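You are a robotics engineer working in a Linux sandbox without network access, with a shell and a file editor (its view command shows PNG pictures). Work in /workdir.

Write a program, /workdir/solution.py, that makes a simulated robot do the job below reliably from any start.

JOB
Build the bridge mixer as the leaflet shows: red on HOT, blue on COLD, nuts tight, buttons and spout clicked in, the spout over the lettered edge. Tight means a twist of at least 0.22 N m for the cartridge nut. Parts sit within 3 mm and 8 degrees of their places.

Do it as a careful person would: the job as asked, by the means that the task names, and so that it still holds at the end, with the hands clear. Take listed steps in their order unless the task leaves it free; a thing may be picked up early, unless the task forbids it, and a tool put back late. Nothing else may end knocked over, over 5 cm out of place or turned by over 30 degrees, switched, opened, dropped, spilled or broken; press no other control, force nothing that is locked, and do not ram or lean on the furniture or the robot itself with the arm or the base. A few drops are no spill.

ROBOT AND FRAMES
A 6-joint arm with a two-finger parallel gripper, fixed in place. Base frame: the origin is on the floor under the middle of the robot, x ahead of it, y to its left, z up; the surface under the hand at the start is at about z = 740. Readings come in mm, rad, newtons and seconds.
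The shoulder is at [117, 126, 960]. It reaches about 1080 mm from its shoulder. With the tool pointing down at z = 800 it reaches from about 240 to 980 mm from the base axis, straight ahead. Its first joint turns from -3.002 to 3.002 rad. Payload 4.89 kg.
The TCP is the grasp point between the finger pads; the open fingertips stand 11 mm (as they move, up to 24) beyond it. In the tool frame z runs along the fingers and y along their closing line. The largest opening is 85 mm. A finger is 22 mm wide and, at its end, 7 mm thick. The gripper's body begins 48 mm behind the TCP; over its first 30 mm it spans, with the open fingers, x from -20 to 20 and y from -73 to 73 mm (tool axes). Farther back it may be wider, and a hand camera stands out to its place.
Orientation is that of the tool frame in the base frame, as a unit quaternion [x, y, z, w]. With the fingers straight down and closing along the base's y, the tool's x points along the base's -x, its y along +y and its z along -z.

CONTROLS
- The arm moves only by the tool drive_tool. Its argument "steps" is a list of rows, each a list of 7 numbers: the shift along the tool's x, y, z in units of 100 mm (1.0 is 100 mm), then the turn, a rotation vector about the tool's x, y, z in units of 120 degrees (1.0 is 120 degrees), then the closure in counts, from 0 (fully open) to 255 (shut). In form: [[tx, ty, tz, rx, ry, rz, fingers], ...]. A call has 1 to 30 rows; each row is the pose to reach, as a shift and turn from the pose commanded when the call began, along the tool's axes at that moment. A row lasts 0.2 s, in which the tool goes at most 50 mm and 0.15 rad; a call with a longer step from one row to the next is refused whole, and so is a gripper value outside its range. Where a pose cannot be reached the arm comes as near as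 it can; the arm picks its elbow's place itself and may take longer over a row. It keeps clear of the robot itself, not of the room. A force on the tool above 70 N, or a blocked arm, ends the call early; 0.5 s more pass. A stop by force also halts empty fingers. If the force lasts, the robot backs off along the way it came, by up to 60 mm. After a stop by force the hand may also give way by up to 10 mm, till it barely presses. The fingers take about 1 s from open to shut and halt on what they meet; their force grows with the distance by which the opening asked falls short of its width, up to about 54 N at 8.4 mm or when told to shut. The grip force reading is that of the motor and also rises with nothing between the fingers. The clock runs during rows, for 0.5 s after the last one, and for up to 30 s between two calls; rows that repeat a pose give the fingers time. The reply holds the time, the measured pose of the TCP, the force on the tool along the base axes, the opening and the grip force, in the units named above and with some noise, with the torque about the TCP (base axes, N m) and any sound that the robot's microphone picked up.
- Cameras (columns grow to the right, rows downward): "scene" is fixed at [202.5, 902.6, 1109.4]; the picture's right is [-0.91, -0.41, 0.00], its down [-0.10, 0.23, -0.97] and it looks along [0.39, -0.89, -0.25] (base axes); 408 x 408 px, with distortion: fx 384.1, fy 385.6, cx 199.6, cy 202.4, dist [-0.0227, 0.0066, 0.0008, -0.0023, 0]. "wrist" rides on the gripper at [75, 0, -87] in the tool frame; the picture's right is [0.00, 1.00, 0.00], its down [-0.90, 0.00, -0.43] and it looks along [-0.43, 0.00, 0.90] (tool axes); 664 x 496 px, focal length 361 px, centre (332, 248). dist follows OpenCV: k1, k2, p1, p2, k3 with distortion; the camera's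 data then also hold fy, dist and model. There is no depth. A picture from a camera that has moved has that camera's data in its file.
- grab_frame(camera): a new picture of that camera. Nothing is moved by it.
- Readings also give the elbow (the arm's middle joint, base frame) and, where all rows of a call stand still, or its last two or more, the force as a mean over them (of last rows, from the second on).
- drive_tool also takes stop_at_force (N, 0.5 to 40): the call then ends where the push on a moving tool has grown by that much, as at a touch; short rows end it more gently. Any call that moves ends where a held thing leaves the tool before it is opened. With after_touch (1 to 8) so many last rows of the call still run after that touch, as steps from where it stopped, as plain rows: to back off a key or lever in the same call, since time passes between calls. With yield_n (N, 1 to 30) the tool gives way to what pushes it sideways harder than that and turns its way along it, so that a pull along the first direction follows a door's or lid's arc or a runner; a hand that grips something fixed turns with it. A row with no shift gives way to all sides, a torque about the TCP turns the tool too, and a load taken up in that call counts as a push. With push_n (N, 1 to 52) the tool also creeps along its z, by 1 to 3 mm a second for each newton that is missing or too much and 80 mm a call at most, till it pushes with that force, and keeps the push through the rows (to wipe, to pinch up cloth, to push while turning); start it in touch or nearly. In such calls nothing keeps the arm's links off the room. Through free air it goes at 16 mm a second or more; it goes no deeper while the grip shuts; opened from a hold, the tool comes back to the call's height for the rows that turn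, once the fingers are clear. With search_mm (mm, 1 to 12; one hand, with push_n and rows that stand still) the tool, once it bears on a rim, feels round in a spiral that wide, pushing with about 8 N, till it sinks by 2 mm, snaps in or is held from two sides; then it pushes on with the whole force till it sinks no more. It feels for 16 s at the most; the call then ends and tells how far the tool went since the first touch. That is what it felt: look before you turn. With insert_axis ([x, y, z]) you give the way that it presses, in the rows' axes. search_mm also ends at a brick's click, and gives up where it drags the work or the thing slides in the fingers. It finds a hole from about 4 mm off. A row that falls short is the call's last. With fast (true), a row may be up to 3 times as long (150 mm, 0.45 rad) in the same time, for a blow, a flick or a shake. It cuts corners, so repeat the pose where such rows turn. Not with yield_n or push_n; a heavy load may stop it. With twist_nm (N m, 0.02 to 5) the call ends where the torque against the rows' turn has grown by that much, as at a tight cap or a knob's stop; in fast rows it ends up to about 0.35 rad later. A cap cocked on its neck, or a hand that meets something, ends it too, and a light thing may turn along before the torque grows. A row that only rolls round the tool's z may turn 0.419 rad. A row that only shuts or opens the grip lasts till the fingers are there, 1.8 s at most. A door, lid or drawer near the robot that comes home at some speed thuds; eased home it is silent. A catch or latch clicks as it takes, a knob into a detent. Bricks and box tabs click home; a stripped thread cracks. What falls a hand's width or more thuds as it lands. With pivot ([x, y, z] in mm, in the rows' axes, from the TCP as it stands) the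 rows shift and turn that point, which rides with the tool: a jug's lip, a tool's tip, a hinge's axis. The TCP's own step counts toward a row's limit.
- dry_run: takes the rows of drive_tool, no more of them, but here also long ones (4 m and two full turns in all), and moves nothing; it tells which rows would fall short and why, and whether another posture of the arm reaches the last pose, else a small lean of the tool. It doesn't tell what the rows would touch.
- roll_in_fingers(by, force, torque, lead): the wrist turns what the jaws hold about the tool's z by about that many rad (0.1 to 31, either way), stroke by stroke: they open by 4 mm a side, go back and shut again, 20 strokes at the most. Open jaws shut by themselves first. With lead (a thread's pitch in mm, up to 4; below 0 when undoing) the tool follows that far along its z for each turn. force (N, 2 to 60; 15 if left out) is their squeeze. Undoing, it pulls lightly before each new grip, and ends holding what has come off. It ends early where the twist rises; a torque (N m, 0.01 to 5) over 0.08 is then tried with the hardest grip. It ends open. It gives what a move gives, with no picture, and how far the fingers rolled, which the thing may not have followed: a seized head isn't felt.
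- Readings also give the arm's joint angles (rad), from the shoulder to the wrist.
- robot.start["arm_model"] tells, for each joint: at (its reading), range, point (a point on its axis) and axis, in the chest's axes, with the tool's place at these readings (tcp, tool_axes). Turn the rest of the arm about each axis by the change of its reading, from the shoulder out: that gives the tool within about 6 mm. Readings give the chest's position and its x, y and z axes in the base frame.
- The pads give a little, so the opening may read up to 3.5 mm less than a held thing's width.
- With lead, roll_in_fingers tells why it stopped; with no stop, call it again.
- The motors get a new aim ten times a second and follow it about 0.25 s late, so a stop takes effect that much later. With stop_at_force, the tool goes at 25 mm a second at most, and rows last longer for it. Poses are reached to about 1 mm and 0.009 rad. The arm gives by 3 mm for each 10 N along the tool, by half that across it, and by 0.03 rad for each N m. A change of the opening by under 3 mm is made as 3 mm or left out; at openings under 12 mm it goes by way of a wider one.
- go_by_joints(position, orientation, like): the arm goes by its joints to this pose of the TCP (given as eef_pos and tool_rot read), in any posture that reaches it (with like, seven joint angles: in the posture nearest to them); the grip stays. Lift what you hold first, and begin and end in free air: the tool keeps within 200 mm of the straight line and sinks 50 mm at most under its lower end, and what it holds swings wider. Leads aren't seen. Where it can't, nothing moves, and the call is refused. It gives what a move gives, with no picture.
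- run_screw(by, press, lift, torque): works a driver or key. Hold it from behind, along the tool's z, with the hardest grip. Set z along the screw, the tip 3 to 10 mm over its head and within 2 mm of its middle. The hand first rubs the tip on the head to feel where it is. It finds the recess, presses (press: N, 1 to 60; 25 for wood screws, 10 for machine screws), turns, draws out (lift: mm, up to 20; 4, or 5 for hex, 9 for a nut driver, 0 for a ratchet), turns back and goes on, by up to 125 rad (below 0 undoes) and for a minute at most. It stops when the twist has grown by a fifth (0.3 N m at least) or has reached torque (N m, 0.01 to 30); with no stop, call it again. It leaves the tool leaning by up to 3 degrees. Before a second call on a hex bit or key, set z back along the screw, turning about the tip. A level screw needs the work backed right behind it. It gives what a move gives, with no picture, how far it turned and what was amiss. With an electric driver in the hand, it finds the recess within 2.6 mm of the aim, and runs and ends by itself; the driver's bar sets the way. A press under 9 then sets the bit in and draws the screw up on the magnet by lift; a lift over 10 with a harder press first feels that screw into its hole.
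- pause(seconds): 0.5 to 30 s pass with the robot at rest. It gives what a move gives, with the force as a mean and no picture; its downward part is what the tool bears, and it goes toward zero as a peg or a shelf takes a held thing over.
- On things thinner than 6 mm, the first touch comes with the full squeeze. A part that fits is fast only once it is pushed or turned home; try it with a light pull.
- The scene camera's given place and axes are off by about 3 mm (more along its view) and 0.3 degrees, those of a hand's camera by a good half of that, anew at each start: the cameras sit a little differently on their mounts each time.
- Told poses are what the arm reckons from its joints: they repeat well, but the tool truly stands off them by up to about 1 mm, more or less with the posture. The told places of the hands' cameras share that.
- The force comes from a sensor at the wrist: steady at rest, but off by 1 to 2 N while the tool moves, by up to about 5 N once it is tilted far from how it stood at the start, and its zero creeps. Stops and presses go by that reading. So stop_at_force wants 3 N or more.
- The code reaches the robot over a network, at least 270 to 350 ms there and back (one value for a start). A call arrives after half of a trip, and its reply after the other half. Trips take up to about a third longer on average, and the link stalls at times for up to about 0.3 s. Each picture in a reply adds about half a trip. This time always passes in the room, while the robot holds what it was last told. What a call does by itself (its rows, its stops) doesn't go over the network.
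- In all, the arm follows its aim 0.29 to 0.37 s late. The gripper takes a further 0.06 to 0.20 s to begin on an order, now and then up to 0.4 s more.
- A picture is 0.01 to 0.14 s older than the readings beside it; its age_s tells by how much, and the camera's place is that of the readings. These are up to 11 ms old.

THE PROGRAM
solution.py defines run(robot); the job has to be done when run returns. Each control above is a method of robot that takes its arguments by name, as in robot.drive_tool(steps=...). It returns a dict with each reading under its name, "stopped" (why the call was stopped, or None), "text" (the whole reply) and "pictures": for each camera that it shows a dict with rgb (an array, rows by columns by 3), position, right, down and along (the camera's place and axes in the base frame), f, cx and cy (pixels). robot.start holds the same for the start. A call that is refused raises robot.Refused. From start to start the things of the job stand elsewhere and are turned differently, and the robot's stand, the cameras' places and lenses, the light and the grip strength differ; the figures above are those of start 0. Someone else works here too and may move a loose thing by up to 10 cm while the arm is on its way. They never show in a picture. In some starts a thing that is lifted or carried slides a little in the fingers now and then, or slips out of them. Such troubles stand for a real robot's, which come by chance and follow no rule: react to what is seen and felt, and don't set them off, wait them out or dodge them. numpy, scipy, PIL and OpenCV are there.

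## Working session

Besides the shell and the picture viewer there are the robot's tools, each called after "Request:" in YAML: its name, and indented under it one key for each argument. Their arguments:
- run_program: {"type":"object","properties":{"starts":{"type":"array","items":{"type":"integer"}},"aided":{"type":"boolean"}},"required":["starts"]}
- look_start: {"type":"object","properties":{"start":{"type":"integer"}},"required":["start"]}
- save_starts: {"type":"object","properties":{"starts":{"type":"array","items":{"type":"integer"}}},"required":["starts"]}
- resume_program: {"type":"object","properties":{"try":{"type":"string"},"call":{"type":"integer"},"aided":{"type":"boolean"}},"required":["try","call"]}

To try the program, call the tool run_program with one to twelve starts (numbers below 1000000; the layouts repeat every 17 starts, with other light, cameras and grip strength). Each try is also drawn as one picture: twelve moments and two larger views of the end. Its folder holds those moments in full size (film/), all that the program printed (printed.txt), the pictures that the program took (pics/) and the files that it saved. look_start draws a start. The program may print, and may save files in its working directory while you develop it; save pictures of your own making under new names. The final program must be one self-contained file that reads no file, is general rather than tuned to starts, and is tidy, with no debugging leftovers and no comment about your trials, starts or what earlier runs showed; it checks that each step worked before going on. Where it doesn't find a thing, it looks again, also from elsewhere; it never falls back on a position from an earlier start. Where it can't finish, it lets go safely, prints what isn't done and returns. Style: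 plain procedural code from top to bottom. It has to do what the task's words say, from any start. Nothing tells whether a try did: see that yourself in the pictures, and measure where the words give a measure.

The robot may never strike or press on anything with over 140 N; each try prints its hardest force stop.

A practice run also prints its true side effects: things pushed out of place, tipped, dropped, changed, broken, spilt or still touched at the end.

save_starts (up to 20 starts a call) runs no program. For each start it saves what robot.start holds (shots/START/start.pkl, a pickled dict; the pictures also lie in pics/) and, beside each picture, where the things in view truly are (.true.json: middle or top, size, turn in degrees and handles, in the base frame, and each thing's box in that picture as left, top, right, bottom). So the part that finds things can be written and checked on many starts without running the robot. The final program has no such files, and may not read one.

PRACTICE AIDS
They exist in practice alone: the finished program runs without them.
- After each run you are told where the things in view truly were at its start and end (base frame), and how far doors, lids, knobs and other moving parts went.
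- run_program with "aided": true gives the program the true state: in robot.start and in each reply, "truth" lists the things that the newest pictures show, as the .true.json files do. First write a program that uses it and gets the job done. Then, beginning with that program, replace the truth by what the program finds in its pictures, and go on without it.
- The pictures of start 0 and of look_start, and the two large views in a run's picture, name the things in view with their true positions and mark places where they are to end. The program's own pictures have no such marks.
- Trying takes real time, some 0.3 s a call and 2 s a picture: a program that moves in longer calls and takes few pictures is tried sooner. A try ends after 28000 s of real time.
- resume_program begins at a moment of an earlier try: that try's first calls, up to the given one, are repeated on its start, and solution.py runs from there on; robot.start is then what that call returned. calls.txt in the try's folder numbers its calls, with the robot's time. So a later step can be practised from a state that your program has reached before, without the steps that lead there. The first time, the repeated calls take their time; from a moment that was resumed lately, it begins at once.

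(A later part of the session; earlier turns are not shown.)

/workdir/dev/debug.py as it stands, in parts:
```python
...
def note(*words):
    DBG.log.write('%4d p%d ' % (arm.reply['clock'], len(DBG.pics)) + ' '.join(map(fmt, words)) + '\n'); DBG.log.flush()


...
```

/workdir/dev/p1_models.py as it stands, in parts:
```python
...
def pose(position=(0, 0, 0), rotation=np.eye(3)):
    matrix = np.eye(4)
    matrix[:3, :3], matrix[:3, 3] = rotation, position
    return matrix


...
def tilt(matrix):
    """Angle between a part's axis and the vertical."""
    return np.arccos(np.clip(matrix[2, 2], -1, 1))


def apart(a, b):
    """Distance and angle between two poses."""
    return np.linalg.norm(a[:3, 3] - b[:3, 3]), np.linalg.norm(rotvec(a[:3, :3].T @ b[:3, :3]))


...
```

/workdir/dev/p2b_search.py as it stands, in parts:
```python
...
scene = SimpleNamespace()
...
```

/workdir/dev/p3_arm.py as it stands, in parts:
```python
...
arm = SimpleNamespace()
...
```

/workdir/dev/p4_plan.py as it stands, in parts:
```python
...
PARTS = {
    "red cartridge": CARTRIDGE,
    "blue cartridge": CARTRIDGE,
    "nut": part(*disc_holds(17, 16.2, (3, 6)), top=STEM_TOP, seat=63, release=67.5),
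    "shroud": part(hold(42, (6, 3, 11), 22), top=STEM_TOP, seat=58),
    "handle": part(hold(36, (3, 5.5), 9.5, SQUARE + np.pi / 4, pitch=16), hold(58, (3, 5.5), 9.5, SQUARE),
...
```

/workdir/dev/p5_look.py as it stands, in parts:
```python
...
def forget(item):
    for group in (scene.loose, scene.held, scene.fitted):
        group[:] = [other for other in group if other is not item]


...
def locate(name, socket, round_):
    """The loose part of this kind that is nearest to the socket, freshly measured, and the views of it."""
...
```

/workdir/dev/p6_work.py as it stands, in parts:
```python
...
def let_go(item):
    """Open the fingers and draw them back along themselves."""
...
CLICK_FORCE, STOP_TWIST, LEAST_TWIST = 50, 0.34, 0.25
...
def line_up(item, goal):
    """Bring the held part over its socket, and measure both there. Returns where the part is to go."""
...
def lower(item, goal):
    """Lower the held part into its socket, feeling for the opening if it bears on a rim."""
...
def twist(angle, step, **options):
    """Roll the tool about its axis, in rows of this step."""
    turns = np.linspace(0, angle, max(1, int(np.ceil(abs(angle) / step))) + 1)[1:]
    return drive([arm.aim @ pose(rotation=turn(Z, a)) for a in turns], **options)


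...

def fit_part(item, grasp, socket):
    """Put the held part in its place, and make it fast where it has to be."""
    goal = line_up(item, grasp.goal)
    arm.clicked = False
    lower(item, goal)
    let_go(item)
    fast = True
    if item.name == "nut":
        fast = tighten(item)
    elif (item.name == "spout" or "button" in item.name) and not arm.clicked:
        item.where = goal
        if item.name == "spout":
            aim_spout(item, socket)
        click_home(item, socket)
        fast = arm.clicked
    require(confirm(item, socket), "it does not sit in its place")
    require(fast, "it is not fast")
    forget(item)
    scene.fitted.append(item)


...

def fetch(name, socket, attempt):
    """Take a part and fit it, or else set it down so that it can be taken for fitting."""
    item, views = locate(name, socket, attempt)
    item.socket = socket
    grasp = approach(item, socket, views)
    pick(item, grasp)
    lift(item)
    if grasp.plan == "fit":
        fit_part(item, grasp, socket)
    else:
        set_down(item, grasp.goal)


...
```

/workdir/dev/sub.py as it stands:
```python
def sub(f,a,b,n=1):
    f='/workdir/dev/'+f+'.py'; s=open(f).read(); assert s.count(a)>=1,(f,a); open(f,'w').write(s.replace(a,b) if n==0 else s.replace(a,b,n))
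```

```bash
cd /workdir && ls runs/030_start79; grep -n -i "twist" runs/030_start79/calls.txt | head -30 | cut -c1-400; sed -n 1,5p runs/030_start79/calls.txt | cut -c1-300; cat dev/p3_arm.py
```

```text
calls.txt
film
film.png
pics
printed.txt
solution.py
1 3.1 s drive_tool
2 3.5 s grab_frame
3 6.7 s drive_tool
4 7.1 s grab_frame
5 9.8 s drive_tool
# ---------------------------------------------------------------- the arm

DOWN = np.diag([-1.0, 1.0, -1.0])
CAMERA = pose((75, 0, -87), turn(Y, -0.4437) @ turn(Z, np.pi / 2))
UPPER_ARM, FOREARM, SIDE_STEP, WRIST_STEP, HAND_LENGTH = 425.0, 392.2, 134.0, 100.0, 242.0
ROLL_LIMIT, OPEN, SHUT, FULL_WIDTH = 2.95, 0, 255, 85.3

arm = SimpleNamespace()


def start_arm(robot):
    arm.robot, arm.grip, arm.mount_error, arm.clicked = robot, OPEN, pose(), False
    arm.shoulder = np.array(robot.start["chest position"], float) + robot.start["arm_model"]["point"][0]
    take_reading(robot.start)
    arm.aim = arm.tool


def take_reading(reply):
    arm.reply = reply
    arm.tool = pose(reply["eef_pos"], Rotation.from_quat(reply["tool_rot"]).as_matrix())
    arm.width, arm.roll = reply["grip_width"], reply["joint angles"][-1]
    arm.force = np.array(reply["contact_force"], float)
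    arm.clicked |= any(sound in str(reply.get("heard")) for sound in ("snap", "click"))


def posture(tool):
    """Reach to spare, first and last joint angle, and the places of the wrist's joints and the elbow."""
    wrist = tool[:3, 3] - HAND_LENGTH * tool[:3, 2] - arm.shoulder
    radius = max(np.hypot(wrist[0], wrist[1]), SIDE_STEP + 1)
    heading = np.arctan2(wrist[1], wrist[0]) - np.arcsin(SIDE_STEP / radius)
    ahead, left = turn(Z, heading)[:, :2].T
    link = np.cross(tool[:3, 2], left)
    inner = wrist - WRIST_STEP * unit(link)
    end = inner - SIDE_STEP * left
    length = np.linalg.norm(end)
    rise = np.arctan2(end[2], end @ ahead) + np.arccos(
        np.clip((UPPER_ARM ** 2 + length ** 2 - FOREARM ** 2) / (2 * UPPER_ARM * length), -1, 1))
    elbow = UPPER_ARM * (np.cos(rise) * ahead + np.sin(rise) * Z)
    spare = min(UPPER_ARM + FOREARM - 6 - length, length - 230, radius - 270, 500 * (np.linalg.norm(link) - 0.4))
    roll = np.arctan2(left @ tool[:3, 0], left @ tool[:3, 1])
    return SimpleNamespace(spare=spare, heading=heading, roll=roll,
                           joints=arm.shoulder + np.array([wrist, inner, end, elbow]))


def within_reach(tool, margin=0):
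    stance = posture(tool)
    return stance.spare > margin and abs(stance.roll) < ROLL_LIMIT


def drawn_in(tool):
    """The pose, drawn toward the shoulder as far as is needed to reach it."""
    inward = unit((arm.shoulder - tool[:3, 3]) * [1, 1, 0])
    far = np.linalg.norm((tool[:3, 3] - arm.shoulder)[:2]) > 600
    for distance in range(0, 200, 10):
        moved = shifted(tool, inward * distance * (1 if far else -1))
        if posture(moved).spare > 2:
            return moved
    return tool


def lean_and_yaw(rotation):
    lean = swing(-Z, rotation[:, 2])
    return rotvec(lean), rotvec(lean.T @ rotation @ DOWN)[2]


def between(start, end, step=45.0, angle=0.135):
    """Poses along the straight way, turning the way round that the last joint allows."""
    (lean0, yaw0), (lean1, yaw1) = lean_and_yaw(start[:3, :3]), lean_and_yaw(end[:3, :3])
    first, last = posture(start), posture(end)
    by_joints = last.heading - first.heading - last.roll + first.roll
    yaw = yaw1 - yaw0 + 2 * np.pi * np.round((by_joints - yaw1 + yaw0) / (2 * np.pi))
    shift = end[:3, 3] - start[:3, 3]
    count = int(np.ceil(max(np.linalg.norm(shift) / step, (abs(yaw) + np.linalg.norm(lean1 - lean0)) / angle, 1e-3)))
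    return [pose(start[:3, 3] + s * shift, turn(lean0 + s * (lean1 - lean0), 1) @ turn(Z, yaw0 + s * yaw) @ DOWN)
            for s in np.arange(1, count + 1) / count]


def drive(poses, **options):
    """Send poses as rows, and keep track of the pose that is commanded. Returns why it stopped, or None."""
    for first in range(0, len(poses), 30):
        batch = poses[first:first + 30]
        steps = [np.linalg.inv(arm.aim) @ p for p in batch]
        rows = [[*map(float, s[:3, 3] / 100), *map(float, rotvec(s[:3, :3]) / np.radians(120)), arm.grip]
                for s in steps]
        take_reading(arm.robot.drive_tool(steps=rows, **options))
        note_reply(options)
        along = arm.tool[:3, 2]
        eased = shifted(arm.tool, -0.15 * (arm.force + along * (along @ arm.force)) * (np.linalg.norm(arm.force) > 5))
        shift, twist = apart(eased, batch[-1])
        arm.aim = eased if arm.reply["stopped"] or "push_n" in options or shift > 2.5 or twist > 0.02 else batch[-1]
        if arm.reply["stopped"]:
            return arm.reply["stopped"]
    return None


def go(*stops, brisk=False, **options):
    """Move through these poses in straight lines. Returns why it stopped, or None."""
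    poses = []
    for start, end in zip((arm.aim, *stops), stops):
        leg = between(start, end, 70, 0.3) if brisk else between(start, end)
        if brisk:
            leg[-1:] = between([start, *leg][-2], end, 35, 0.15)
        poses += leg + [end] * (len(leg) > 1)
    return drive(poses, **options, **({"fast": True} if brisk else {}))


def closure(width):
    return int(np.clip(round(3 * (FULL_WIDTH - width)), OPEN, SHUT))


def set_grip(counts):
    arm.grip = counts
    drive([arm.aim])


def look():
    """Take a picture with the hand at rest in free air, which also tells just where the hand has settled."""
    picture = arm.robot.grab_frame(camera="wrist")["pictures"]["wrist"]
    arm.aim = arm.tool = told_camera(picture) @ np.linalg.inv(CAMERA)
    for item in scene.held:
        item.where = arm.tool @ item.in_hand
    note_picture(picture)
    return make_view(picture, arm.tool, arm.width, arm.mount_error)


def backed(tool, distance):
    return shifted(tool, -distance * tool[:3, 2])


def viewpoint(target, distance, pixel, rotation):
    """The tool pose from which the target shows this far off the picture's middle, in focal lengths."""
    ray = rotation @ CAMERA[:3, :3] @ unit(np.array([*pixel, 1.0]))
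    return pose(target - distance * ray - rotation @ CAMERA[:3, 3], rotation)
```

```bash
cd /workdir && diff <(sed -n '/^def tighten/,/^def limiter/p' bak/c026/p6_work.py) <(sed -n '/^def tighten/,/^def limiter/p' dev/p6_work.py); ls runs | tail -15; for d in runs/027* runs/028* runs/029*; do echo $d; ls $d; cat $d/printed.txt | head -60 | cut -c1-220; done
```

```text
14,15c14,16
<         else:
<             tight = "torque" in (twist(1.79, 0.06, twist_nm=TIGHT, push_n=4) or "")
---
>         elif "torque" in (twist(1.79, 0.06, twist_nm=STOP_TWIST, push_n=4) or ""):
>             twist(0.08, 0.02)
>             tight = -arm.reply["torque"][2] >= LEAST_TWIST
026_start73
026_start74
026_start75
026_start76
026_start77
026_start78
027_start76
028_start72
029_start76
030_start79
030_start80
030_start81
030_start82
030_start83
030_start84
runs/027_start76
calls.txt
film
film.png
pics
printed.txt
solution.py
start [-0.08, -0.42, -0.1] -1.639 34.1
zero 0.03
yaw [117.0]
0 torque -0.09 -1.642 [117.0]
1 torque -0.27 -1.644 [117.0]
2 torque -0.14 -1.642 [117.0]
3 torque -0.33 -1.635 [116.0]
4 torque -0.24 -1.634 [116.0]
5 torque -0.22 -1.632 [116.0]
6 torque -0.35 -1.627 [115.0]
7 torque -0.28 -1.623 [115.0]
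8 torque -0.41 -1.618 [115.0]
9 torque -0.30 -1.614 [115.0]
10 torque -0.27 -1.614 [114.0]
11 torque -0.40 -1.609 [114.0]
12 torque -0.30 -1.606 [114.0]
13 torque -0.45 -1.6 [114.0]
14 torque -0.33 -1.597 [113.0]
15 torque -0.51 -1.593 [113.0]
16 torque -0.32 -1.59 [113.0]
17 torque -0.40 -1.585 [113.0]
18 torque -0.34 -1.581 [112.0]
19 torque -0.41 -1.578 [112.0]
20 torque -0.38 -1.574 [112.0]
21 torque -0.41 -1.567 [111.0]
22 torque -0.32 -1.566 [111.0]
23 torque -0.49 -1.562 [111.0]
24 torque -0.37 -1.559 [111.0]
25 torque -0.48 -1.555 [110.0]
26 torque -0.44 -1.55 [110.0]
27 torque -0.33 -1.545 [110.0]
28 torque -0.54 -1.541 [110.0]
29 torque -0.36 -1.538 [109.0]
runs/028_start72
calls.txt
film
film.png
pics
printed.txt
solution.py
start [0.0, 0.01, -0.17] -1.676 33.6
zero -0.03
yaw [91.0, -56.0]
0 torque -0.16 -1.686 [91.0, -56.0]
1 torque -0.27 -1.686 [91.0, -56.0]
2 torque -0.39 -1.681 [91.0, -57.0]
3 torque -0.31 -1.676 [91.0, -57.0]
4 torque -0.19 -1.676 [91.0, -57.0]
5 torque -0.47 -1.67 [91.0, -57.0]
6 torque -0.24 -1.667 [91.0, -57.0]
7 torque -0.51 -1.662 [91.0, -58.0]
8 torque -0.25 -1.656 [91.0, -58.0]
9 torque -0.47 -1.653 [91.0, -58.0]
10 torque -0.34 -1.648 [91.0, -58.0]
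11 torque -0.30 -1.646 [91.0, -59.0]
12 torque -0.46 -1.642 [91.0, -59.0]
13 torque -0.29 -1.639 [91.0, -59.0]
14 torque -0.39 -1.634 [91.0, -59.0]
15 torque -0.30 -1.63 [91.0, -59.0]
16 torque -0.48 -1.625 [91.0, -60.0]
17 torque -0.34 -1.62 [91.0, -60.0]
18 torque -0.26 -1.62 [91.0, -60.0]
19 torque -0.49 -1.616 [91.0, -60.0]
20 torque -0.35 -1.611 [91.0, -61.0]
21 torque -0.57 -1.607 [91.0, -61.0]
22 torque -0.37 -1.604 [91.0, -61.0]
23 torque -0.41 -1.599 [91.0, -61.0]
24 torque -0.37 -1.595 [91.0, -61.0]
25 torque -0.48 -1.592 [91.0, -62.0]
26 torque -0.33 -1.587 [91.0, -62.0]
27 torque -0.56 -1.581 [91.0, -62.0]
28 torque -0.31 -1.578 [91.0, -62.0]
29 torque -0.41 -1.574 [91.0, -62.0]
runs/029_start76
calls.txt
film
film.png
pics
printed.txt
solution.py
0 [-0.26, -0.35, -0.4, -0.42] -1.616 [116.0, -90.0] []
1 [-0.38, -0.46, -0.56, -0.48] -1.58 [114.0, -90.0] []
2 [-0.48, -0.54, -0.52, -0.61] -1.541 [112.0, -90.0] []
3 [-0.44, -0.64, -0.55, -0.45] -1.499 [111.0, -90.0] []
4 [-0.46, -0.75, -0.62, -0.49] -1.461 [109.0, -90.0] []
5 [-0.5, -0.62, -0.59, -0.56] -1.422 [108.0, -90.0] []
6 [-0.45, -0.64, -0.57, -0.56] -1.381 [107.0, -90.0] []
7 [-0.59, -0.54, -0.27, -0.44] -1.34 [107.0, -90.0] []
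8 [-0.52, -0.42, -0.44, -0.55] -1.299 [106.0, -90.0] []
9 [-0.35, -0.35, -0.47, -0.46] -1.26 [105.0, -90.0] []
10 [-0.35, -0.43, -0.44, -0.37] -1.218 [105.0, -90.0] []
11 [-0.35, -0.31, -0.31, -0.29] -1.175 [105.0, -90.0] []
12 [-0.18, -0.27, -0.14, -0.22] -1.131 [105.0, -90.0] []
13 [-0.22, -0.23, -0.03, -0.05] -1.091 [105.0, -90.0] []
```

```bash
cd /workdir && cat runs/029_start76/solution.py | tail -30; awk 'NR>=60 && NR<=175' runs/030_start79/calls.txt | tr '\n' ';'; cat dev/build.py
```

```text
import numpy as np
def run(robot):
    def row(a, grip): return [0, 0, 0, 0, 0, a / np.radians(120), grip]
    def yaw():
        t = robot.grab_frame(camera='wrist')['truth']; t = t['things'] if isinstance(t, dict) else t
        return [x['yaw'] for x in t if x['name'] == 'cartridge nut' and x['centre'][2] > 800 or x['name'] == 'mixer base']
    for k in range(14):
        rs = [robot.drive_tool(steps=[row(0.01, 255)] * 2) for _ in range(4)]
        print(k, [-r['torque'][2] for r in rs], rs[-1]['joint angles'][-1], yaw(), [r.get('heard') for r in rs if r.get('heard')])
        if any(r.get('heard') for r in rs): break
    robot.drive_tool(steps=[row(0, 124)])
60 142.0 s drive_tool;61 142.3 s grab_frame;62 144.3 s drive_tool;63 145.5 s drive_tool;64 148.1 s drive_tool;65 150.5 s drive_tool;66 151.7 s drive_tool;67 152.0 s grab_frame;68 156.1 s drive_tool;69 156.4 s grab_frame;70 159.0 s drive_tool;71 159.3 s grab_frame;72 162.9 s drive_tool;73 163.2 s grab_frame;74 165.3 s drive_tool;75 165.6 s grab_frame;76 168.6 s drive_tool;77 170.5 s drive_tool;78 172.9 s drive_tool;79 176.2 s drive_tool;80 176.5 s grab_frame;81 178.5 s drive_tool;82 179.7 s drive_tool;83 182.3 s drive_tool;84 184.3 s drive_tool;85 186.0 s drive_tool;86 186.3 s grab_frame;87 189.7 s drive_tool;88 190.1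 s grab_frame;89 192.8 s drive_tool;90 193.2 s grab_frame;91 197.3 s drive_tool;92 197.7 s grab_frame;93 200.8 s drive_tool;94 202.6 s drive_tool;95 204.9 s drive_tool;96 208.1 s drive_tool;97 208.3 s grab_frame;98 210.4 s drive_tool;99 211.7 s drive_tool;100 215.1 s drive_tool;101 216.5 s drive_tool;102 217.7 s drive_tool;103 220.6 s drive_tool;104 223.0 s drive_tool;105 224.4 s drive_tool;106 225.9 s drive_tool;107 230.4 s drive_tool;108 231.9 s drive_tool;109 235.8 s drive_tool;110 237.0 s drive_tool;111 238.8 s drive_tool;112 243.2 s drive_tool;113 245.2 s drive_tool;114 249.3 s drive_tool;115 250.6 s drive_tool;116 252.3 s drive_tool;117 257.2 s drive_tool;118 259.1 s drive_tool;119 263.1 s drive_tool;120 264.3 s drive_tool;121 266.0 s drive_tool;122 272.4 s drive_tool;123 274.1 s drive_tool;124 275.5 s drive_tool;125 277.3 s drive_tool;126 278.5 s drive_tool;127 280.2 s drive_tool;128 281.5 s drive_tool;129 283.2 s drive_tool;130 284.7 s drive_tool;131 285.9 s drive_tool;132 287.2 s drive_tool;133 289.0 s drive_tool;134 290.3 s drive_tool;135 292.1 s drive_tool;136 293.5 s drive_tool;137 294.6 s drive_tool;138 295.8 s drive_tool;139 297.6 s drive_tool;140 298.9 s drive_tool;141 300.7 s drive_tool;142 302.3 s drive_tool;143 303.5 s drive_tool;144 304.7 s drive_tool;145 306.5 s drive_tool;146 308.0 s drive_tool;147 309.8 s drive_tool;148 311.4 s drive_tool;149 312.6 s drive_tool;150 313.8 s drive_tool;151 315.4 s drive_tool;152 316.8 s drive_tool;153 318.5 s drive_tool;154 320.1 s drive_tool;155 321.4 s drive_tool;156 322.6 s drive_tool;157 324.4 s drive_tool;158 325.7 s drive_tool;159 327.5 s drive_tool;160 328.8 s drive_tool;161 330.0 s drive_tool;162 331.2 s drive_tool;163 332.9 s drive_tool;164 334.3 s drive_tool;165 336.0 s drive_tool;166 337.6 s drive_tool;167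 338.8 s drive_tool;168 340.0 s drive_tool;169 341.7 s drive_tool;170 343.0 s drive_tool;171 344.9 s drive_tool;172 346.2 s drive_tool;173 347.9 s drive_tool;174 348.1 s grab_frame;175 352.8 s drive_tool;import sys,re,ast
parts=['p1_models','p2_vision','p2b_search','p3_arm','p4_plan','p5_look','p6_work']
src=''.join(open(f'/workdir/dev/{p}.py').read() for p in parts).rstrip()+'\n'
if 'final' in sys.argv:
    drop=set()
    for n in ast.walk(ast.parse(src)):
        if isinstance(n,ast.Expr) and isinstance(n.value,ast.Call) and getattr(n.value.func,'id','').startswith('note'): drop|=set(range(n.lineno,n.end_lineno+1))
    src=''.join(l for i,l in enumerate(src.splitlines(True),1) if i not in drop)
else:
    src+=open('/workdir/dev/debug.py').read()
    for a in sys.argv[1:]: src+='\n'+open(a).read()
compile(src,'s','exec'); open('/workdir/solution.py','w').write(src); print(len(src.splitlines()),'lines')
```

```bash
cd /workdir && cat > solution.py <<'EOF'
import numpy as np
def run(robot):
    def rows(a, step, grip): return [[0, 0, 0, 0, 0, float(x / np.radians(120)), grip] for x in np.linspace(0, a, int(np.ceil(abs(a) / step)) + 1)[1:]]
    print(robot.start['stopped'], robot.start['torque'])
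    for k in range(5):
        r = robot.drive_tool(steps=rows(0.08, 0.02, 255)); print('after extra', r['torque'], r['finger_force'], r.get('heard'))
        robot.drive_tool(steps=[[0]*6+[124]])
        robot.drive_tool(steps=rows(-0.12, 0.4, 124))
        robot.drive_tool(steps=[[0]*6+[255]])
        r = robot.drive_tool(steps=rows(1.79, 0.06, 255), twist_nm=0.34, push_n=4); print(r['stopped'], r['torque'])
    robot.drive_tool(steps=[[0]*6+[124]])
EOF
```

```text
(no output)
```

Request:
resume_program:
  try: "030_start79"
  call: 122

```text
start 79: the program ran to its end; ended at 313 s after 26 calls; force stops 0; side effects: none; picture: runs/031_start79/film.png
truly, at the start (base frame, mm): red cartridge middle [688.0, -356.0, 775.0], turned -54.0 degrees; tap shroud middle [675.0, 323.0, 762.0], turned -144.0 degrees; cross handle middle [909.0, 260.0, 761.0], turned 163.0 degrees; blue cartridge middle [914.0, 124.0, 787.0], turned -55.0 degrees; tap shroud middle [985.0, -142.0, 769.0], turned 51.0 degrees; cross handle middle [838.0, -369.0, 753.0], turned 103.0 degrees; flow limiter middle [896.0, -368.0, 748.0], turned -4.0 degrees; spout ring middle [954.0, 334.0, 756.0], turned 95.0 degrees; lift rod middle [985.0, -215.0, 793.0], turned -90.0 degrees; cartridge nut middle [657.0, -91.0, 748.0], turned 70.0 degrees; red button middle [933.0, -234.0, 758.0], turned 77.0 degrees; cartridge nut middle [659.0, -281.0, 748.0], turned -164.0 degrees; blue button middle [946.0, 41.0, 758.0], turned -45.0 degrees; swan-neck spout middle [1050.0, 308.0, 754.0], turned 134.0 degrees; mixer base middle [810.0, -15.0, 789.0], turned -90.0 degrees
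truly, at the end (base frame, mm): red cartridge middle [810.0, 63.0, 835.0], turned -90.0 degrees; tap shroud middle [675.0, 323.0, 762.0], turned -144.0 degrees; cross handle middle [909.0, 260.0, 761.0], turned 163.0 degrees; tap shroud middle [985.0, -142.0, 769.0], turned 51.0 degrees; cross handle middle [838.0, -369.0, 752.0], turned 103.0 degrees; spout ring middle [954.0, 334.0, 756.0], turned 95.0 degrees; cartridge nut middle [810.0, 63.0, 823.0], turned 59.0 degrees; cartridge nut middle [659.0, -281.0, 748.0], turned -164.0 degrees; blue button middle [946.0, 41.0, 758.0], turned -45.0 degrees; swan-neck spout middle [1050.0, 308.0, 754.0], turned 134.0 degrees; mixer base middle [810.0, -15.0, 789.0], turned -90.0 degrees; mixer board middle [860.0, -15.0, 758.0], turned -90.0 degrees; mixer leaflet middle [1144.0, -17.0, 873.0], turned -92.0 degrees
stopped in row 25: the torque grew by the amount asked; the commanded pose is now the measured one [-0.09, 0.14, -0.33]
after extra [-0.01, 0.16, 0.51] 54.8 None
stopped in row 4: the torque grew by the amount asked; the commanded pose is now the measured one [-0.05, 0.14, -0.47]
after extra [0.07, 0.09, 0.62] 55.1 None
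stopped in row 4: the torque grew by the amount asked; the commanded pose is now the measured one [0.04, 0.14, -0.53]
after extra [0.07, 0.33, 0.65] 54.9 None
stopped in row 4: the torque grew by the amount asked; the commanded pose is now the measured one [0.05, 0.13, -0.61]
after extra [-0.06, 0.04, 0.69] 54.8 None
stopped in row 4: the torque grew by the amount asked; the commanded pose is now the measured one [-0.02, 0.12, -0.52]
after extra [-0.09, 0.04, 0.76] 54.3 None
stopped in row 3: the torque grew by the amount asked; the commanded pose is now the measured one [0.02, 0.1, -0.51]
```

```bash
cd /workdir && sed -n 1,290p dev/p5_look.py
```

```text
# ---------------------------------------------------------------- looking around

BOARD_TOP = 752.0


def require(condition, trouble):
    if not condition:
        raise RuntimeError(trouble)


def travel(goal):
    stops = route_to(goal)
    require(stops, "there is no clear way")
    stopped = go(*stops, brisk=not scene.held)
    require(not stopped, stopped)


def stand(target, distance, pixel, yaw=0):
    """A clear pose within reach from which the target shows at this pixel; None if there is none."""
    obstacles, boxes = surroundings(), solid_hand(arm.width)
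    heading = np.arctan2(*(target - arm.shoulder)[1::-1])
    for farther, turned, lean in product((1, 1.15, 1.35, 1.6), (yaw, yaw - 0.6, yaw + 0.6), (0, 12, 24, 36, -15)):
        rotation = turn(Z, heading) @ turn(Y, -np.radians(lean)) @ turn(Z, turned) @ DOWN
        tool = viewpoint(target, distance * farther, pixel, rotation)
        if within_reach(tool, 3) and room(tool, boxes, obstacles) > 18:
            return tool
    return None


def views_of(shots):
    """Pictures for those of the (target, distance, pixel, yaw) shots that can be taken.

    A hand that is hemmed in backs out first.
    """
    if not route_to(arm.aim):
        go(drawn_in(backed(arm.aim, 40)), stop_at_force=8)
    views = []
    for shot in shots:
        tool = stand(*shot)
        if tool is not None and route_to(tool):
            travel(tool)
            views.append(look())
    require(views, "there is no place to look from")
    return views


def blobs(view, colour):
    _, _, sizes, centres = cv2.connectedComponentsWithStats(((view.colours == colour) & view.free).astype(np.uint8))
    return centres[1:][sizes[1:, 4] >= 12]


def spot_base(view, height, leeway=0.01):
    """The mixer's base on a board at about this height, found by its red and blue dots; None if it does not show."""
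    model, fits = scene.shapes["base"], [(FAIR_FIT, None)]
    for hot, cold in product(*(on_plane(view, blobs(view, colour), height + PLATE) for colour in (RED, BLUE))):
        if abs(np.linalg.norm(hot - cold) - 2 * SPACING) < 12:
            rotation = turn(Z, np.arctan2(*(cold - hot)[:2] * [1, -1]))
            guess = pose((hot + cold) / 2 - rotation @ (DOT_X, 0, PLATE), rotation)
            where = refine(model, guess, [view], slack=(8, 8, leeway, *LEVEL, 0.1))
            fits.append((match(model, where, [view])[0], where))
    return best_of(fits)[1]


def finger_equation(views):
    """An equation for the camera's mount: the fingers must show as mirror images about the TCP."""
    view, tip = views[-1], apply(arm.tool, (finger_reach(arm.width) - 5) * Z)
    (column, row), depth = project(view, tip)
    band = np.median([other.tone[round(row) - 25:round(row) + 25].mean(2) for other in views], 0)
    symmetry = sum(np.convolve(slope, -slope) for slope in np.diff(band))
    near = round(2 * column) + np.arange(-40, 40)
    slope = X * view.focal / depth
    factors = np.r_[np.zeros(6), -slope, np.cross(slope, apply(np.linalg.inv(view.camera), tip))]
    return factors[None], [(near[symmetry[near].argmax()] + 1) / 2 - column], [1000]


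def calibrate(views):
    """Fit the base's pose and the error of the camera's mount together, to views from several sides."""
    prior, gone = np.diag(np.array([10, 10, 10, *LEVEL, 0.1, 2, 2, 2, 0.005, 0.005, 0.005]) ** -2.0), np.zeros(12)
    for reach in (12, 10, 8, 6, 4, 3, 2, 2):
        equations = [finger_equation(views)]
        for view in views:
            points, slopes, offsets, weights = edge_equations(scene.shapes["base"], scene.base, view, reach)
            axes, eye = view.camera[:3, :3], view.camera[:3, 3]
            rows = np.c_[slopes, np.cross(points - scene.base[:3, 3], slopes),
                         -slopes @ axes, np.cross(eye - points, slopes) @ axes]
            equations.append((rows, offsets, weights))
        step = solve(*map(np.concatenate, zip(*equations)), prior, -gone, reach)
        scene.base, gone = nudged(scene.base, step[:6], scene.base[:3, 3]), gone + step
        correction = pose(step[6:9], turn(step[9:], 1))
        arm.mount_error = arm.mount_error @ correction
        for view in views:
            view.camera = view.camera @ correction


def fit_leaflet(views, shifts, reaches):
    """Move the leaflet's stand to where it fits the views best, trying it at these shifts."""
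    sheet = scene.fixed[-1]
    fits = [refine(sheet.model, sheet.where @ pose(shift), views, reaches, (9, 9, 0.01, *LEVEL, 0.1))
            for shift in shifts]
    sheet.where = max(fits, key=lambda where: match(sheet.model, where, views)[0])


def find_mixer():
    """Find the base and what stands fixed round it, and calibrate the camera on it."""
    for spot in ((700, 50), (650, -200), (650, 300), (500, 50), (700, 50)):
        go(viewpoint(np.array([*spot, BOARD_TOP + 18]), 470, (0, -0.25), DOWN), brisk=True)
        scene.base = spot_base(look(), BOARD_TOP, 8)
        if scene.base is not None:
            break
    require(scene.base is not None, "the mixer's base is not to be seen")
    views = []
    for yaw, lean, distance, aside in ((2.1, 0, 250, 0), (1, 25, 270, 0), (0, 0, 300, 0),
                                       (0, -15, 240, 0), (-1, 25, 270, 0), (-2.1, 0, 250, 0),
                                       (0, 0, 380, 0.6), (0, 0, 420, 0), (0, 0, 380, -0.6)):
        rotation = turn(Z, yaw) @ turn(Y, -np.radians(lean)) @ DOWN
        stopped = go(drawn_in(viewpoint(apply(scene.base, 60 * Z), distance, (aside, -0.2), rotation)), brisk=True)
        require(not stopped, stopped)
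        views.append(look())
    calibrate(views)
    require(match(scene.shapes["base"], scene.base, views)[0] > FAIR_FIT, "the mixer's base cannot be measured")
    scene.fixed = [thing("base", scene.base)]
    scene.fixed += [thing("holder", scene.base @ where, model) for model, where in holders()]
    scene.fixed.append(thing("leaflet", scene.base @ pose((240, 0, TABLE))))
    fit_leaflet(views, grid((-10, 10), np.arange(-72, 73, 12), (0,)), (14, 10, 6, 4, 2))
    note("base", scene.base[:3, 3], "mount", arm.mount_error[:3, 3], "leaflet", scene.fixed[-1].where[:3, 3])


def follow_mixer():
    """Look whether the board has been pushed; if so, all that stands on it has gone along."""
    model = scene.shapes["base"]
    views = views_of([(apply(scene.base, (-30, 0, 40)), 330, (0, -0.25), 0)])
    fits = [refine(model, where, views, (14, 10, 6, 4, 2, 2), (9, 9, 0.01, *LEVEL, 0.1))
            for where in (scene.base, spot_base(views[0], scene.base[2, 3])) if where is not None]
    base = max(fits, key=lambda where: match(model, where, views)[0])
    note("follow", match(model, base, views)[0], match(model, scene.base, views)[0], base[:3, 3] - scene.base[:3, 3], len(fits))
    if match(model, base, views)[0] > max(FAIR_FIT, 1.5 * match(model, scene.base, views)[0]):
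        for item in scene.fixed[:-1] + scene.fitted + scene.loose:
            if floor_height(middle(item)) >= scene.base[2, 3]:
                item.where = base @ np.linalg.inv(scene.base) @ item.where
        scene.base = base


def loose_near(spot, distance):
    return [item for item in scene.loose if np.linalg.norm(middle(item) - spot) < item.model.radius + distance]


def survey(round_):
    """Look over the table for the parts that are not accounted for; later rounds look wider and from elsewhere."""
    xs = (-150, 40, 220) if round_ == 0 else (-250, -95, 60, 220)
    ys = np.arange(-420, 441, 215) if round_ == 0 else np.arange(-560, 561, 224)
    spots = [apply(scene.base, (x, y, 0)) for row, x in enumerate(xs) for y in ys[::(-1) ** row]]
    views = views_of([(spot, 330, (0, -0.22), 0.8 * np.sin(2 * round_)) for spot in spots])
    fit_leaflet(views[-2 * len(ys):], grid((-8, -3, 3), np.arange(-12, 13, 3), (0,)), (4, 3, 2))
    area = apply(scene.base, (TABLE_X, 0, 0)), (300, 540) if round_ == 0 else TABLE_HALF
    take_stock(views, *area)
    if not any(map(missing, PARTS)):
        scene.clutter += [spot for _, spot, _ in suspects(views, *area) if not loose_near(spot, 15)]
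    note_stock()


def search_round(spot):
    """Look for the parts that are not accounted for, near a spot."""
    spot = np.array([*spot[:2], floor_height(spot)])
    shots = [(spot + shift, 300, (0, -0.25), 0) for shift in grid((-45, 45), (-70, 70), (0,))[[0, 1, 3, 2]]]
    take_stock(views_of(shots), spot, (160, 170))
    note_stock()


def settled(item, where, views):
    """The better of a fit and of its like that rests squarely on the floor or in its holder: quality and pose."""
    model, thin = item.model, item.name == "lift rod"
    if thin and min(np.linalg.norm(guess[:3, 3] - apply(scene.base, ROD_HOLDER)) for guess in (where, item.where)) < 10:
        return rod_in_holder(views)
    fit, up, hull = (quality(model, where, views), where), where[2, :3], apply(where, model.hull)
    lying = {"lift rod": unit(up * [1, 1, 0]) + 0.058 * Z, "spout": np.array([0.03, np.sign(up[1]), -0.084])}
    rest = max(Z, unit(lying.get(item.name, -Z)), key=lambda way: way @ up)
    on_level_floor = np.ptp(floor_height(hull)) == 0
    aloft = hull[:, 2].min() > floor_height(where[:3, 3]) + 5
    if rest @ up < 0.975 or aloft or (item.name == "spout" and not on_level_floor):
        return fit
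    rotation = where[:3, :3] @ swing(rest, up)
    place = at_rest(model, rotation, apply(where, model.middle)[None])[0]
    if thin:
        rotations = [turn(Z, yaw) @ rotation for yaw in span(-0.15, 0.15, 0.015)]
        spots = place[:2] + grid(*[span(-5, 5, 0.6)] * 2)
        rough = scan(model, rotations, lambda turned: at_rest(model, turned, spots), views, 2)[0]
        along = unit(rough[:3, 2] * [1, 1, 0])
        slides = [a * along + b * np.cross(Z, along) for a, b in grid(range(-8, 9), (-0.6, 0, 0.6))]
        rested = max((shifted(rough, slide) for slide in slides), key=lambda guess: quality(model, guess, views))
    else:
        starts = [pose(place - rotation @ model.middle + end * (where[:3, 2] - rotation[:, 2]) * [1, 1, 0], rotation)
                  for end in (0, model.middle[2], -model.middle[2])]
        reaches = (9, 7, 5, 3, 2, 2) if item.name == "spout" else (3, 2, 2)
        rested = max((refine(model, start, views, reaches, (3, 3, 0.1, *LEVEL, 0.2)) for start in starts),
                     key=lambda guess: quality(model, guess, views))
    may_lean = not on_level_floor or (item.name == "spout" and rest is Z)
    rest_fit, enough = quality(model, rested, views), 0.5 if thin else 0.92 if may_lean else 0.78
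    return (max(rest_fit, fit[0]), rested) if rest_fit > enough * fit[0] else fit


def squared(item, views):
    """A cartridge's pose, turned about its axis so that the square of its stem fits."""
    slack = (0.05, 0.05, 0.05, *LEVEL, 0.1)
    fits = [refine(item.model, item.where @ pose(rotation=turn(Z, spin)), views, (2, 2), slack, item.where[:3, :3])
            for spin in span(0, np.pi / 2, 0.13)]
    return max(fits, key=lambda where: match(item.model, where, views)[0])


def close_shots(item):
    return [(middle(item), 165 + 1.5 * item.model.radius, pixel, 0) for pixel in ((-0.33, -0.35), (0.33, -0.1))]


def can_be_seen(item):
    return any(stand(*shot) is not None for shot in close_shots(item))


def close_views(item):
    return views_of(close_shots(item))


def turned_over(model, where):
    return nudged(where, np.r_[0, 0, 0, np.pi * where[:3, 0]], apply(where, model.middle))


def shows_hole(centre, views):
    """Whether a button is dark in the middle of its upper face, as it is when it lies on its dome."""
    def tone(radius):
        points = centre + np.array(circle(radius, 6))[:, :3]
        return np.mean([lookup(view.tone, project(view, points)[0]).max(1) for view in views])
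    return tone(1.5) < tone(7) - 0.25


def inspect(item):
    """Measure a loose part from near. Returns the views, or None if it is not there."""
    model, views = item.model, close_views(item)
    fits = [polish(model, refine(model, item.where, views, (9, 7, 5, 4, 3, 2)), views, 8),
            hunt(item.name, apply(item.where, model.mark), views)]
    if tilt(best_of(fits)[1]) > 1:
        fits.append(polish(model, refine(model, turned_over(model, best_of(fits)[1]), views), views, 8))
    where = best_of(fits)[1]
    flat_button = "button" in item.name and abs(where[2, 2]) > 0.95
    if flat_button and shows_hole(apply(where, model.middle), views) == (where[2, 2] > 0):
        where = refine(model, turned_over(model, where), views)
    item.fit, where = settled(item, where, views)
    note_fit("inspect", item, where, fits[0][0], fits[1][0], item.fit)
    if item.fit < fair_fit(item.name):
        return None
    item.where = turned_over(model, where) if item.name in REVERSIBLE and where[2, 2] < 0 else where
    if "cartridge" in item.name:
        item.where = squared(item, views)
    return views


def forget(item):
    for group in (scene.loose, scene.held, scene.fitted):
        group[:] = [other for other in group if other is not item]


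def give_up_spot(item):
    """A part is not where it seemed to be: distrust that spot, and look round it."""
    forget(item)
    scene.clutter.append(middle(item))
    search_round(middle(item))


def check_neighbours(item):
    """Measure anew the loose parts that may hem this one in."""
    for other in loose_near(middle(item), 90):
        if other is not item and not (can_be_seen(other) and inspect(other)):
            give_up_spot(other)


def locate(name, socket, round_):
    """The loose part of this kind that is nearest to the socket, freshly measured, and the views of it."""
    scene.loose[:] = [item for item in scene.loose if item.name != name or doubt(middle(item)) < 0.5]
    if not any(item.name == name for item in scene.loose):
        scene.astray.add(name)
        survey(round_)
    for _ in range(3):
        choice = [item for item in scene.loose if item.name == name]
        if not choice:
            break
        item = min(choice, key=lambda other: np.linalg.norm(middle(other) - socket[:3, 3]))
        views = can_be_seen(item) and inspect(item)
        if views:
            return item, views
        give_up_spot(item)
    raise RuntimeError("it is not to be seen")
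```

```bash
cd /workdir && sed -n 1,274p dev/p1_models.py
```

```text
"""Assemble the bridge mixer with a wrist camera, edge models of the parts and force-guarded moves."""
from itertools import product
from types import SimpleNamespace

import cv2
import numpy as np
from scipy import ndimage
from scipy.spatial import cKDTree
from scipy.spatial.transform import Rotation

X, Y, Z = np.eye(3)
PLAIN, BRASS, RED, BLUE, GREEN = range(5)
LEVEL = (1e-4, 1e-4)


# ---------------------------------------------------------------- geometry (mm, rad)

def unit(v):
    return v / np.maximum(np.linalg.norm(v, axis=-1, keepdims=True), 1e-12)


def turn(axis, angle):
    return Rotation.from_rotvec(np.asarray(axis, float) * angle).as_matrix()


def rotvec(rotation):
    return Rotation.from_matrix(rotation).as_rotvec()


def swing(a, b):
    """The shortest rotation that takes direction a to direction b."""
    cross = np.cross(a, b)
    if np.linalg.norm(cross) < 1e-9:
        return np.eye(3) if a @ b > 0 else turn(X, np.pi)
    return turn(unit(cross), np.arctan2(np.linalg.norm(cross), a @ b))


def pose(position=(0, 0, 0), rotation=np.eye(3)):
    matrix = np.eye(4)
    matrix[:3, :3], matrix[:3, 3] = rotation, position
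    return matrix


def apply(matrix, points):
    return np.asarray(points, float) @ matrix[:3, :3].T + matrix[:3, 3]


def shifted(matrix, shift):
    return pose(matrix[:3, 3] + shift, matrix[:3, :3])


def tilt(matrix):
    """Angle between a part's axis and the vertical."""
    return np.arccos(np.clip(matrix[2, 2], -1, 1))


def apart(a, b):
    """Distance and angle between two poses."""
    return np.linalg.norm(a[:3, 3] - b[:3, 3]), np.linalg.norm(rotvec(a[:3, :3].T @ b[:3, :3]))


def grid(*axes):
    return np.stack(np.meshgrid(*axes, indexing="ij"), -1).reshape(-1, len(axes))


def span(low, high, step):
    """Evenly spread values, about a step apart and half a step inside the ends."""
    count = max(1, round(abs(high - low) / step))
    return low + (high - low) * (np.arange(count) + 0.5) / count


# ---------------------------------------------------------------- shapes
# A piece lists its sharp edges (point, tangent, outward), its hoops (centre, axis, radius and the
# surface's radial and axial normal), its skin (point, normal, colour) and a test for inner points.

EDGE_STEP, SKIN_STEP = 2.0, 3.0


def circle(radius, height, outward=(0, 1), centre=(0, 0)):
    return [[centre[0] + radius * np.cos(a), centre[1] + radius * np.sin(a), height, -np.sin(a), np.cos(a), 0,
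             outward[0] * np.cos(a), outward[0] * np.sin(a), outward[1]]
            for a in span(0, 2 * np.pi, EDGE_STEP / radius)]


def line(start, end, outward):
    start, end = np.array(start, float), np.array(end, float)
    return [[*(start + (end - start) * s), *unit(end - start), *unit(np.array(outward, float))]
            for s in span(0, 1, EDGE_STEP / np.linalg.norm(end - start))]


def marks(edges):
    """A piece that is only lines on another's surface."""
    return dict(edges=edges, hoops=[], skin=[], inside=lambda p: np.zeros(len(p), bool), frame=pose())


def lathe(profile, colour=PLAIN, frame=pose(), sharp=True):
    """A turned piece; the (radius, height) profile runs out along the bottom and back along the top."""
    corners = np.array(profile, float)
    ends = np.roll(corners, -1, 0)
    normals = unit(ends - corners)[:, ::-1] * [1, -1]
    edges, hoops, skin = [], [], []
    for start, end, normal, before in zip(corners, ends, normals, np.roll(normals, 1, 0)):
        if sharp and start[0] > 0 and normal @ before < 0.6:
            edges += circle(*start, unit(normal + before))
        if start[0] + end[0] == 0:
            continue
        length = np.linalg.norm(end - start)
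        if normal[0] > 0.2:
            hoops += [[0, 0, z, *Z, r, *normal]
                      for r, z in start + np.outer(span(0, 1, EDGE_STEP / length), end - start)]
        for r, z in start + np.outer(span(0, 1, SKIN_STEP / length), end - start):
            skin += [[*e[:3], *e[6:], colour] for e in circle(r, z, normal)[::2]]
    section = np.zeros((8 * int(corners[:, 1].max()) + 24, 8 * int(corners[:, 0].max()) + 16), np.uint8)
    cv2.fillPoly(section, [np.round(corners * 8 + [0, 8]).astype(np.int32)], 1)

    def inside(p):
        rows = np.clip(np.round(p[:, 2] * 8 + 8).astype(int), 0, section.shape[0] - 1)
        columns = np.clip(np.round(np.hypot(p[:, 0], p[:, 1]) * 8).astype(int), 0, section.shape[1] - 1)
        return section[rows, columns] > 0
    return dict(edges=edges, hoops=hoops, skin=skin, inside=inside, frame=frame)


def rod(radius, low, high, colour=PLAIN, frame=pose(), sharp=True):
    return lathe([(0, low), (radius, low), (radius, high), (0, high)], colour, frame, sharp)


def tube(bore, radius, low, high, colour=PLAIN, frame=pose()):
    return lathe([(bore, low), (radius, low), (radius, high), (bore, high)], colour, frame)


def block(half, centre, colour=PLAIN):
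    half = np.array(half, float)
    edges, skin = [], []
    for k in range(3):
        along, u, v = np.roll(np.eye(3), -k, 0)
        for a, b in grid((-1, 1), (-1, 1)):
            outward = a * u + b * v
            edges += line((outward - along) * half, (outward + along) * half, outward)
        for side, a, b in grid((-1, 1), *(span(-h, h, 2 * SKIN_STEP) for h in (u @ half, v @ half))):
            skin.append([*(side * along * half + a * u + b * v), *(side * along), colour])
    return dict(edges=edges, hoops=[], skin=skin, inside=lambda p: (abs(p) < half).all(1), frame=pose(centre))


def shape(*pieces, cell=0.7):
    """Join pieces into one model, with a voxel grid that tells what hides what."""
    def gather(key, width, directions):
        parts = []
        for piece in pieces:
            rows = np.array(piece[key], float).reshape(-1, width)
            rows[:, :3] = apply(piece["frame"], rows[:, :3])
            for k in directions:
                rows[:, k:k + 3] = rows[:, k:k + 3] @ piece["frame"][:3, :3].T
            parts.append(rows)
        return np.vstack(parts)

    def inside(points):
        return np.any([p["inside"](apply(np.linalg.inv(p["frame"]), points)) for p in pieces], 0)
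    edges, hoops, skin = gather("edges", 9, (3, 6)), gather("hoops", 9, (3,)), gather("skin", 7, (3,))
    skin = skin[~inside(skin[:, :3] + 0.4 * skin[:, 3:6])]
    edges = edges[~inside(edges[:, :3] + 0.4 * edges[:, 6:])]
    low, high = skin[:, :3].min(0) - 3 * cell, skin[:, :3].max(0) + 3 * cell
    axes = [np.arange(a, b, cell) for a, b in zip(low, high)]
    solid = np.array([inside(grid([x], *axes[1:])).reshape(len(axes[1]), -1) for x in axes[0]])
    hull = np.vstack([edges[::2, :3], skin[::max(1, len(skin) // 250), :3]])
    mark = (skin[skin[:, 6] == skin[:, 6].max()] if skin[:, 6].any() else edges)[:, :3].mean(0)
    return SimpleNamespace(edges=edges, hoops=hoops, skin=skin, hull=hull, mark=mark, solid=solid, low=low, cell=cell,
                           cover=skin[:, :3], middle=(low + high) / 2,
                           radius=np.linalg.norm(skin[:, :3] - (low + high) / 2, axis=1).max())


def cartridge(colour):
    return shape(rod(9.2, 0, 26, colour), rod(12.6, 26, 27.4, BRASS), rod(7.3, 27.4, 45.5, colour),
                 block((3.8, 3.8, 9), (0, 0, 54.6), BRASS), rod(2.4, 63.6, 70, BRASS))


def button(colour):
    return shape(lathe([(0, 7), (3.1, 7), (3.1, 0), (10.5, 0), (10.5, 10.6), (6, 12.3), (0, 13)], colour))


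def shroud():
    dome = np.array([(21, 0), (21, 22), (19.9, 26.5), (14.8, 31), (10, 34)])
    bell = lathe([(18.5, 0), *dome, (8.1, 34), (8.1, 26), (18.5, 24)])
    slopes = np.arctan2(*(np.diff(dome, axis=0) * [-1, 1]).T)
    for (radius, height), below, above in zip(dome[1:3], slopes, slopes[1:]):
        bell["hoops"] += [[0, 0, height, *Z, radius, np.cos(slope), np.sin(slope)]
                          for slope in span(below, above, 0.025)]
    return shape(bell)


def handle():
    profile = [(0, 10), (3.8, 10), (4.1, 20), (6, 24), (5, 26.5), (2.8, 29), (0, 29)]
    arms = [lathe(profile, frame=pose((0, 0, 9), swing(Z, way)), sharp=False) for way in (X, Y, -X, -Y)]
    square = [line(4.2 * (a + b) + z * Z, 4.2 * (a - b) + z * Z, (z - 9) * Z)
              for a, b in ((X, Y), (Y, X), (-X, Y), (-Y, X)) for z in (0, 18)]
    return shape(rod(11, 0, 18), marks(sum(square, [])), *arms)


BEND, BEND_HEIGHT, PIPE, COLLAR = 40.0, 83.2, 8.85, 23.5


def on_bend(angle):
    """The frame of the spout's pipe at this angle round its bend."""
    return pose((-BEND, 0, BEND_HEIGHT), turn(Y, -angle)) @ pose(BEND * X)


def spout():
    bend = [rod(PIPE, 0, 4.6, sharp=False, frame=on_bend(a) @ pose(-2.3 * Z)) for a in span(0, np.pi, np.pi / 32)]
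    mouth = pose((-2 * BEND, 0, 0))
    return shape(rod(8.8, 0, COLLAR, BRASS), marks(circle(8.8, 6.6, (1, 0)) + circle(8.8, 13.6, (1, 0))),
                 rod(18, COLLAR, COLLAR + 3), rod(PIPE, COLLAR + 3, BEND_HEIGHT, sharp=False), *bend,
                 rod(PIPE, 76.5, BEND_HEIGHT, frame=mouth, sharp=False), rod(10.4, 64, 76.5, frame=mouth), cell=1.0)


SPACING, PLATE, SHOULDER, NECK, GUIDE_X, GUIDE_TOP, DOT_X = 78.0, 21.7, 57.7, 74.0, 34.0, 52.0, -39.8


def mixer_base():
    plate = block((*PLATE_HALF, PLATE / 2), (0, 0, PLATE / 2))
    plate["edges"] = [edge for edge in plate["edges"] if edge[8] > 0]
    guide = [(3.5, PLATE), (7.9, PLATE), (7.9, GUIDE_TOP), (5.2, GUIDE_TOP), (3.5, GUIDE_TOP - 3)]
    pieces = [plate, lathe(guide, frame=pose(GUIDE_X * X)),
              rod(7.2, 0, 2 * SPACING, frame=pose((0, -SPACING, 41.4), swing(Z, Y)), sharp=False)]
    column = [(22.6, PLATE), (22.6, PLATE + 1), (17.3, PLATE + 3), (15.3, PLATE + 6), (15.3, SHOULDER - 7),
              (21, SHOULDER - 2), (21, SHOULDER)]
    for y, bore in ((SPACING, 11.3), (0, 10.4), (-SPACING, 11.3)):
        pieces += [lathe([(bore, PLATE), *column, (bore, SHOULDER)], frame=pose(y * Y)),
                   tube(bore, 13, SHOULDER, NECK, BRASS, pose(y * Y))]
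    dots = np.array([(DOT_X, SPACING, PLATE), (DOT_X, -SPACING, PLATE)])
    model = shape(*pieces, *(marks(circle(8, PLATE, centre=dot)) for dot in dots), cell=1.5)
    bare = np.isclose(model.cover[:, 2], PLATE) | np.isclose(model.cover[:, 2], 0)
    model.cover = np.vstack([model.cover[~bare], model.edges[:, :3], dots])
    return model


TABLE, TABLE_X, TABLE_HALF = -12.0, 35.0, (405.0, 740.0)
BOARD_X, BOARD_HALF, PLATE_HALF = 50.0, (160.0, 340.0), (54.5, 134.3)
ROD_HOLDER, SPOUT_HOLDER = (175, -200, 0), (178, 290, 0)


def holders():
    return [(shape(tube(bore, radius, 0, height, BRASS)), pose(place))
            for bore, radius, height, place in ((10.1, 17.8, 11.4, (-60, -200, 0)), (10.1, 17.8, 11.4, (20, 200, 0)),
                                                (4.2, 10.8, 24.5, ROD_HOLDER), (9.1, 16.9, 24, SPOUT_HOLDER))]


def leaflet():
    lean = pose(rotation=turn(Y, np.radians(27.8)))
    sheet, foot = block((2, 210, 157), (2, 0, 157)), block((96, 210, 2), (100, 0, 2))
    corners = apply(lean, [(0, -210, 280), (0, -210, 0), (0, 210, 0), (0, 210, 280)])
    rim = [line(start, end, -lean[:3, 0])[::3] for start, end in zip(corners, corners[1:])]
    sheet.update(edges=[], frame=lean @ sheet["frame"])
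    foot.update(edges=[])
    return shape(sheet, foot, marks(sum(rim, [])), cell=4.0)


def build_shapes():
    return {
        "red cartridge": cartridge(RED),
        "blue cartridge": cartridge(BLUE),
        "nut": shape(lathe([(14, 0), (17, 0), (17, 16.2), (8, 16.2), (8, 13.5), (14, 13.5)], BRASS)),
        "shroud": shroud(),
        "handle": handle(),
        "red button": button(RED),
        "blue button": button(BLUE),
        "limiter": shape(tube(2.9, 9, 0, 16.6, GREEN), marks(circle(9, 6.7, (1, 0)) + circle(9, 9.8, (1, 0)))),
        "ring": shape(tube(14.7, 17.8, 0, 16)),
        "lift rod": shape(rod(3, 0, 65.5), lathe([(0, 65), (4.9, 65), (6.9, 67), (6.9, 81), (4.9, 83), (0, 83)]),
                          marks(circle(6.9, 67, (1, 0)) + circle(6.9, 81, (1, 0)) + circle(4.9, 83))),
        "spout": spout(),
        "base": mixer_base(),
        "leaflet": leaflet(),
    }
```

```bash
cd /workdir && grep -n '"nut"' dev/p4_plan.py; cat > /tmp/e3.py <<'EOF'
exec(open('dev/sub.py').read())
P='p6_work'
sub(P,'''            twist(0.08, 0.02)
            tight = -arm.reply["torque"][2] >= LEAST_TWIST
''','''            twist(0.05, 0.02)
            tight = abs(arm.reply["torque"][2]) >= LEAST_TWIST
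''')
sub(P,'''def fit_part(item, grasp, socket):
    """Put the held part in its place, and make it fast where it has to be."""
    goal = line_up(item, grasp.goal)
    arm.clicked = False
    lower(item, goal)
    let_go(item)
    fast = True
''','''def make_fast(item, goal, socket):
    """Tighten or click home a part that has been put in, where it needs that, and see that it sits in its place."""
    fast = True
''')
sub(P,'''    forget(item)
    scene.fitted.append(item)


# ---------------------------------------------------------------- the job
''','''    forget(item)
    scene.fitted.append(item)


def fit_part(item, grasp, socket):
    """Put the held part in its place, and make it fast."""
    goal = line_up(item, grasp.goal)
    arm.clicked = False
    lower(item, goal)
    let_go(item)
    make_fast(item, goal, socket)


# ---------------------------------------------------------------- the job
''')
sub(P,'''def fetch(name, socket, attempt):
    """Take a part and fit it, or else set it down so that it can be taken for fitting."""
    item, views = locate(name, socket, attempt)
    item.socket = socket
''','''def is_on_thread(item, socket):
    """Whether this is a nut that already stands squarely on the socket's thread."""
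    seat = socket @ pose(PARTS["nut"].seat * Z)
    return item.name == "nut" and apart(item.where, seat)[0] < 6 and tilt(item.where) < 0.1


def fetch(name, socket, attempt):
    """Take a part and fit it, or else set it down so that it can be taken for fitting."""
    item, views = locate(name, socket, attempt)
    item.socket = socket
    if is_on_thread(item, socket):
        make_fast(item, item.where, socket)
        return
''')
EOF
python3 /tmp/e3.py
cat > dev/halftight.py <<'EOF'

_tighten, _count = tighten, [0]
def tighten(nut):
    _count[0] += 1
    if _count[0] == 1:
        note("skipping tighten")
        return False
    r = _tighten(nut)
    return r and _count[0] != 3
EOF
python3 dev/build.py dev/halftight.py; cat dev/lg.sh
```

```text
145:    "nut": part(*disc_holds(17, 16.2, (3, 6)), top=STEM_TOP, seat=63, release=67.5),
2092 lines
#!/bin/bash
grep -v " KEY " runs/$1/log.txt | sed -E 's/stopped in row ([0-9]+): the force on the tool changed.*/F\1/; s/stopped in row ([0-9]+): the torque grew.*/T\1/; s/; the commanded pose.*//' | cut -c1-200
```

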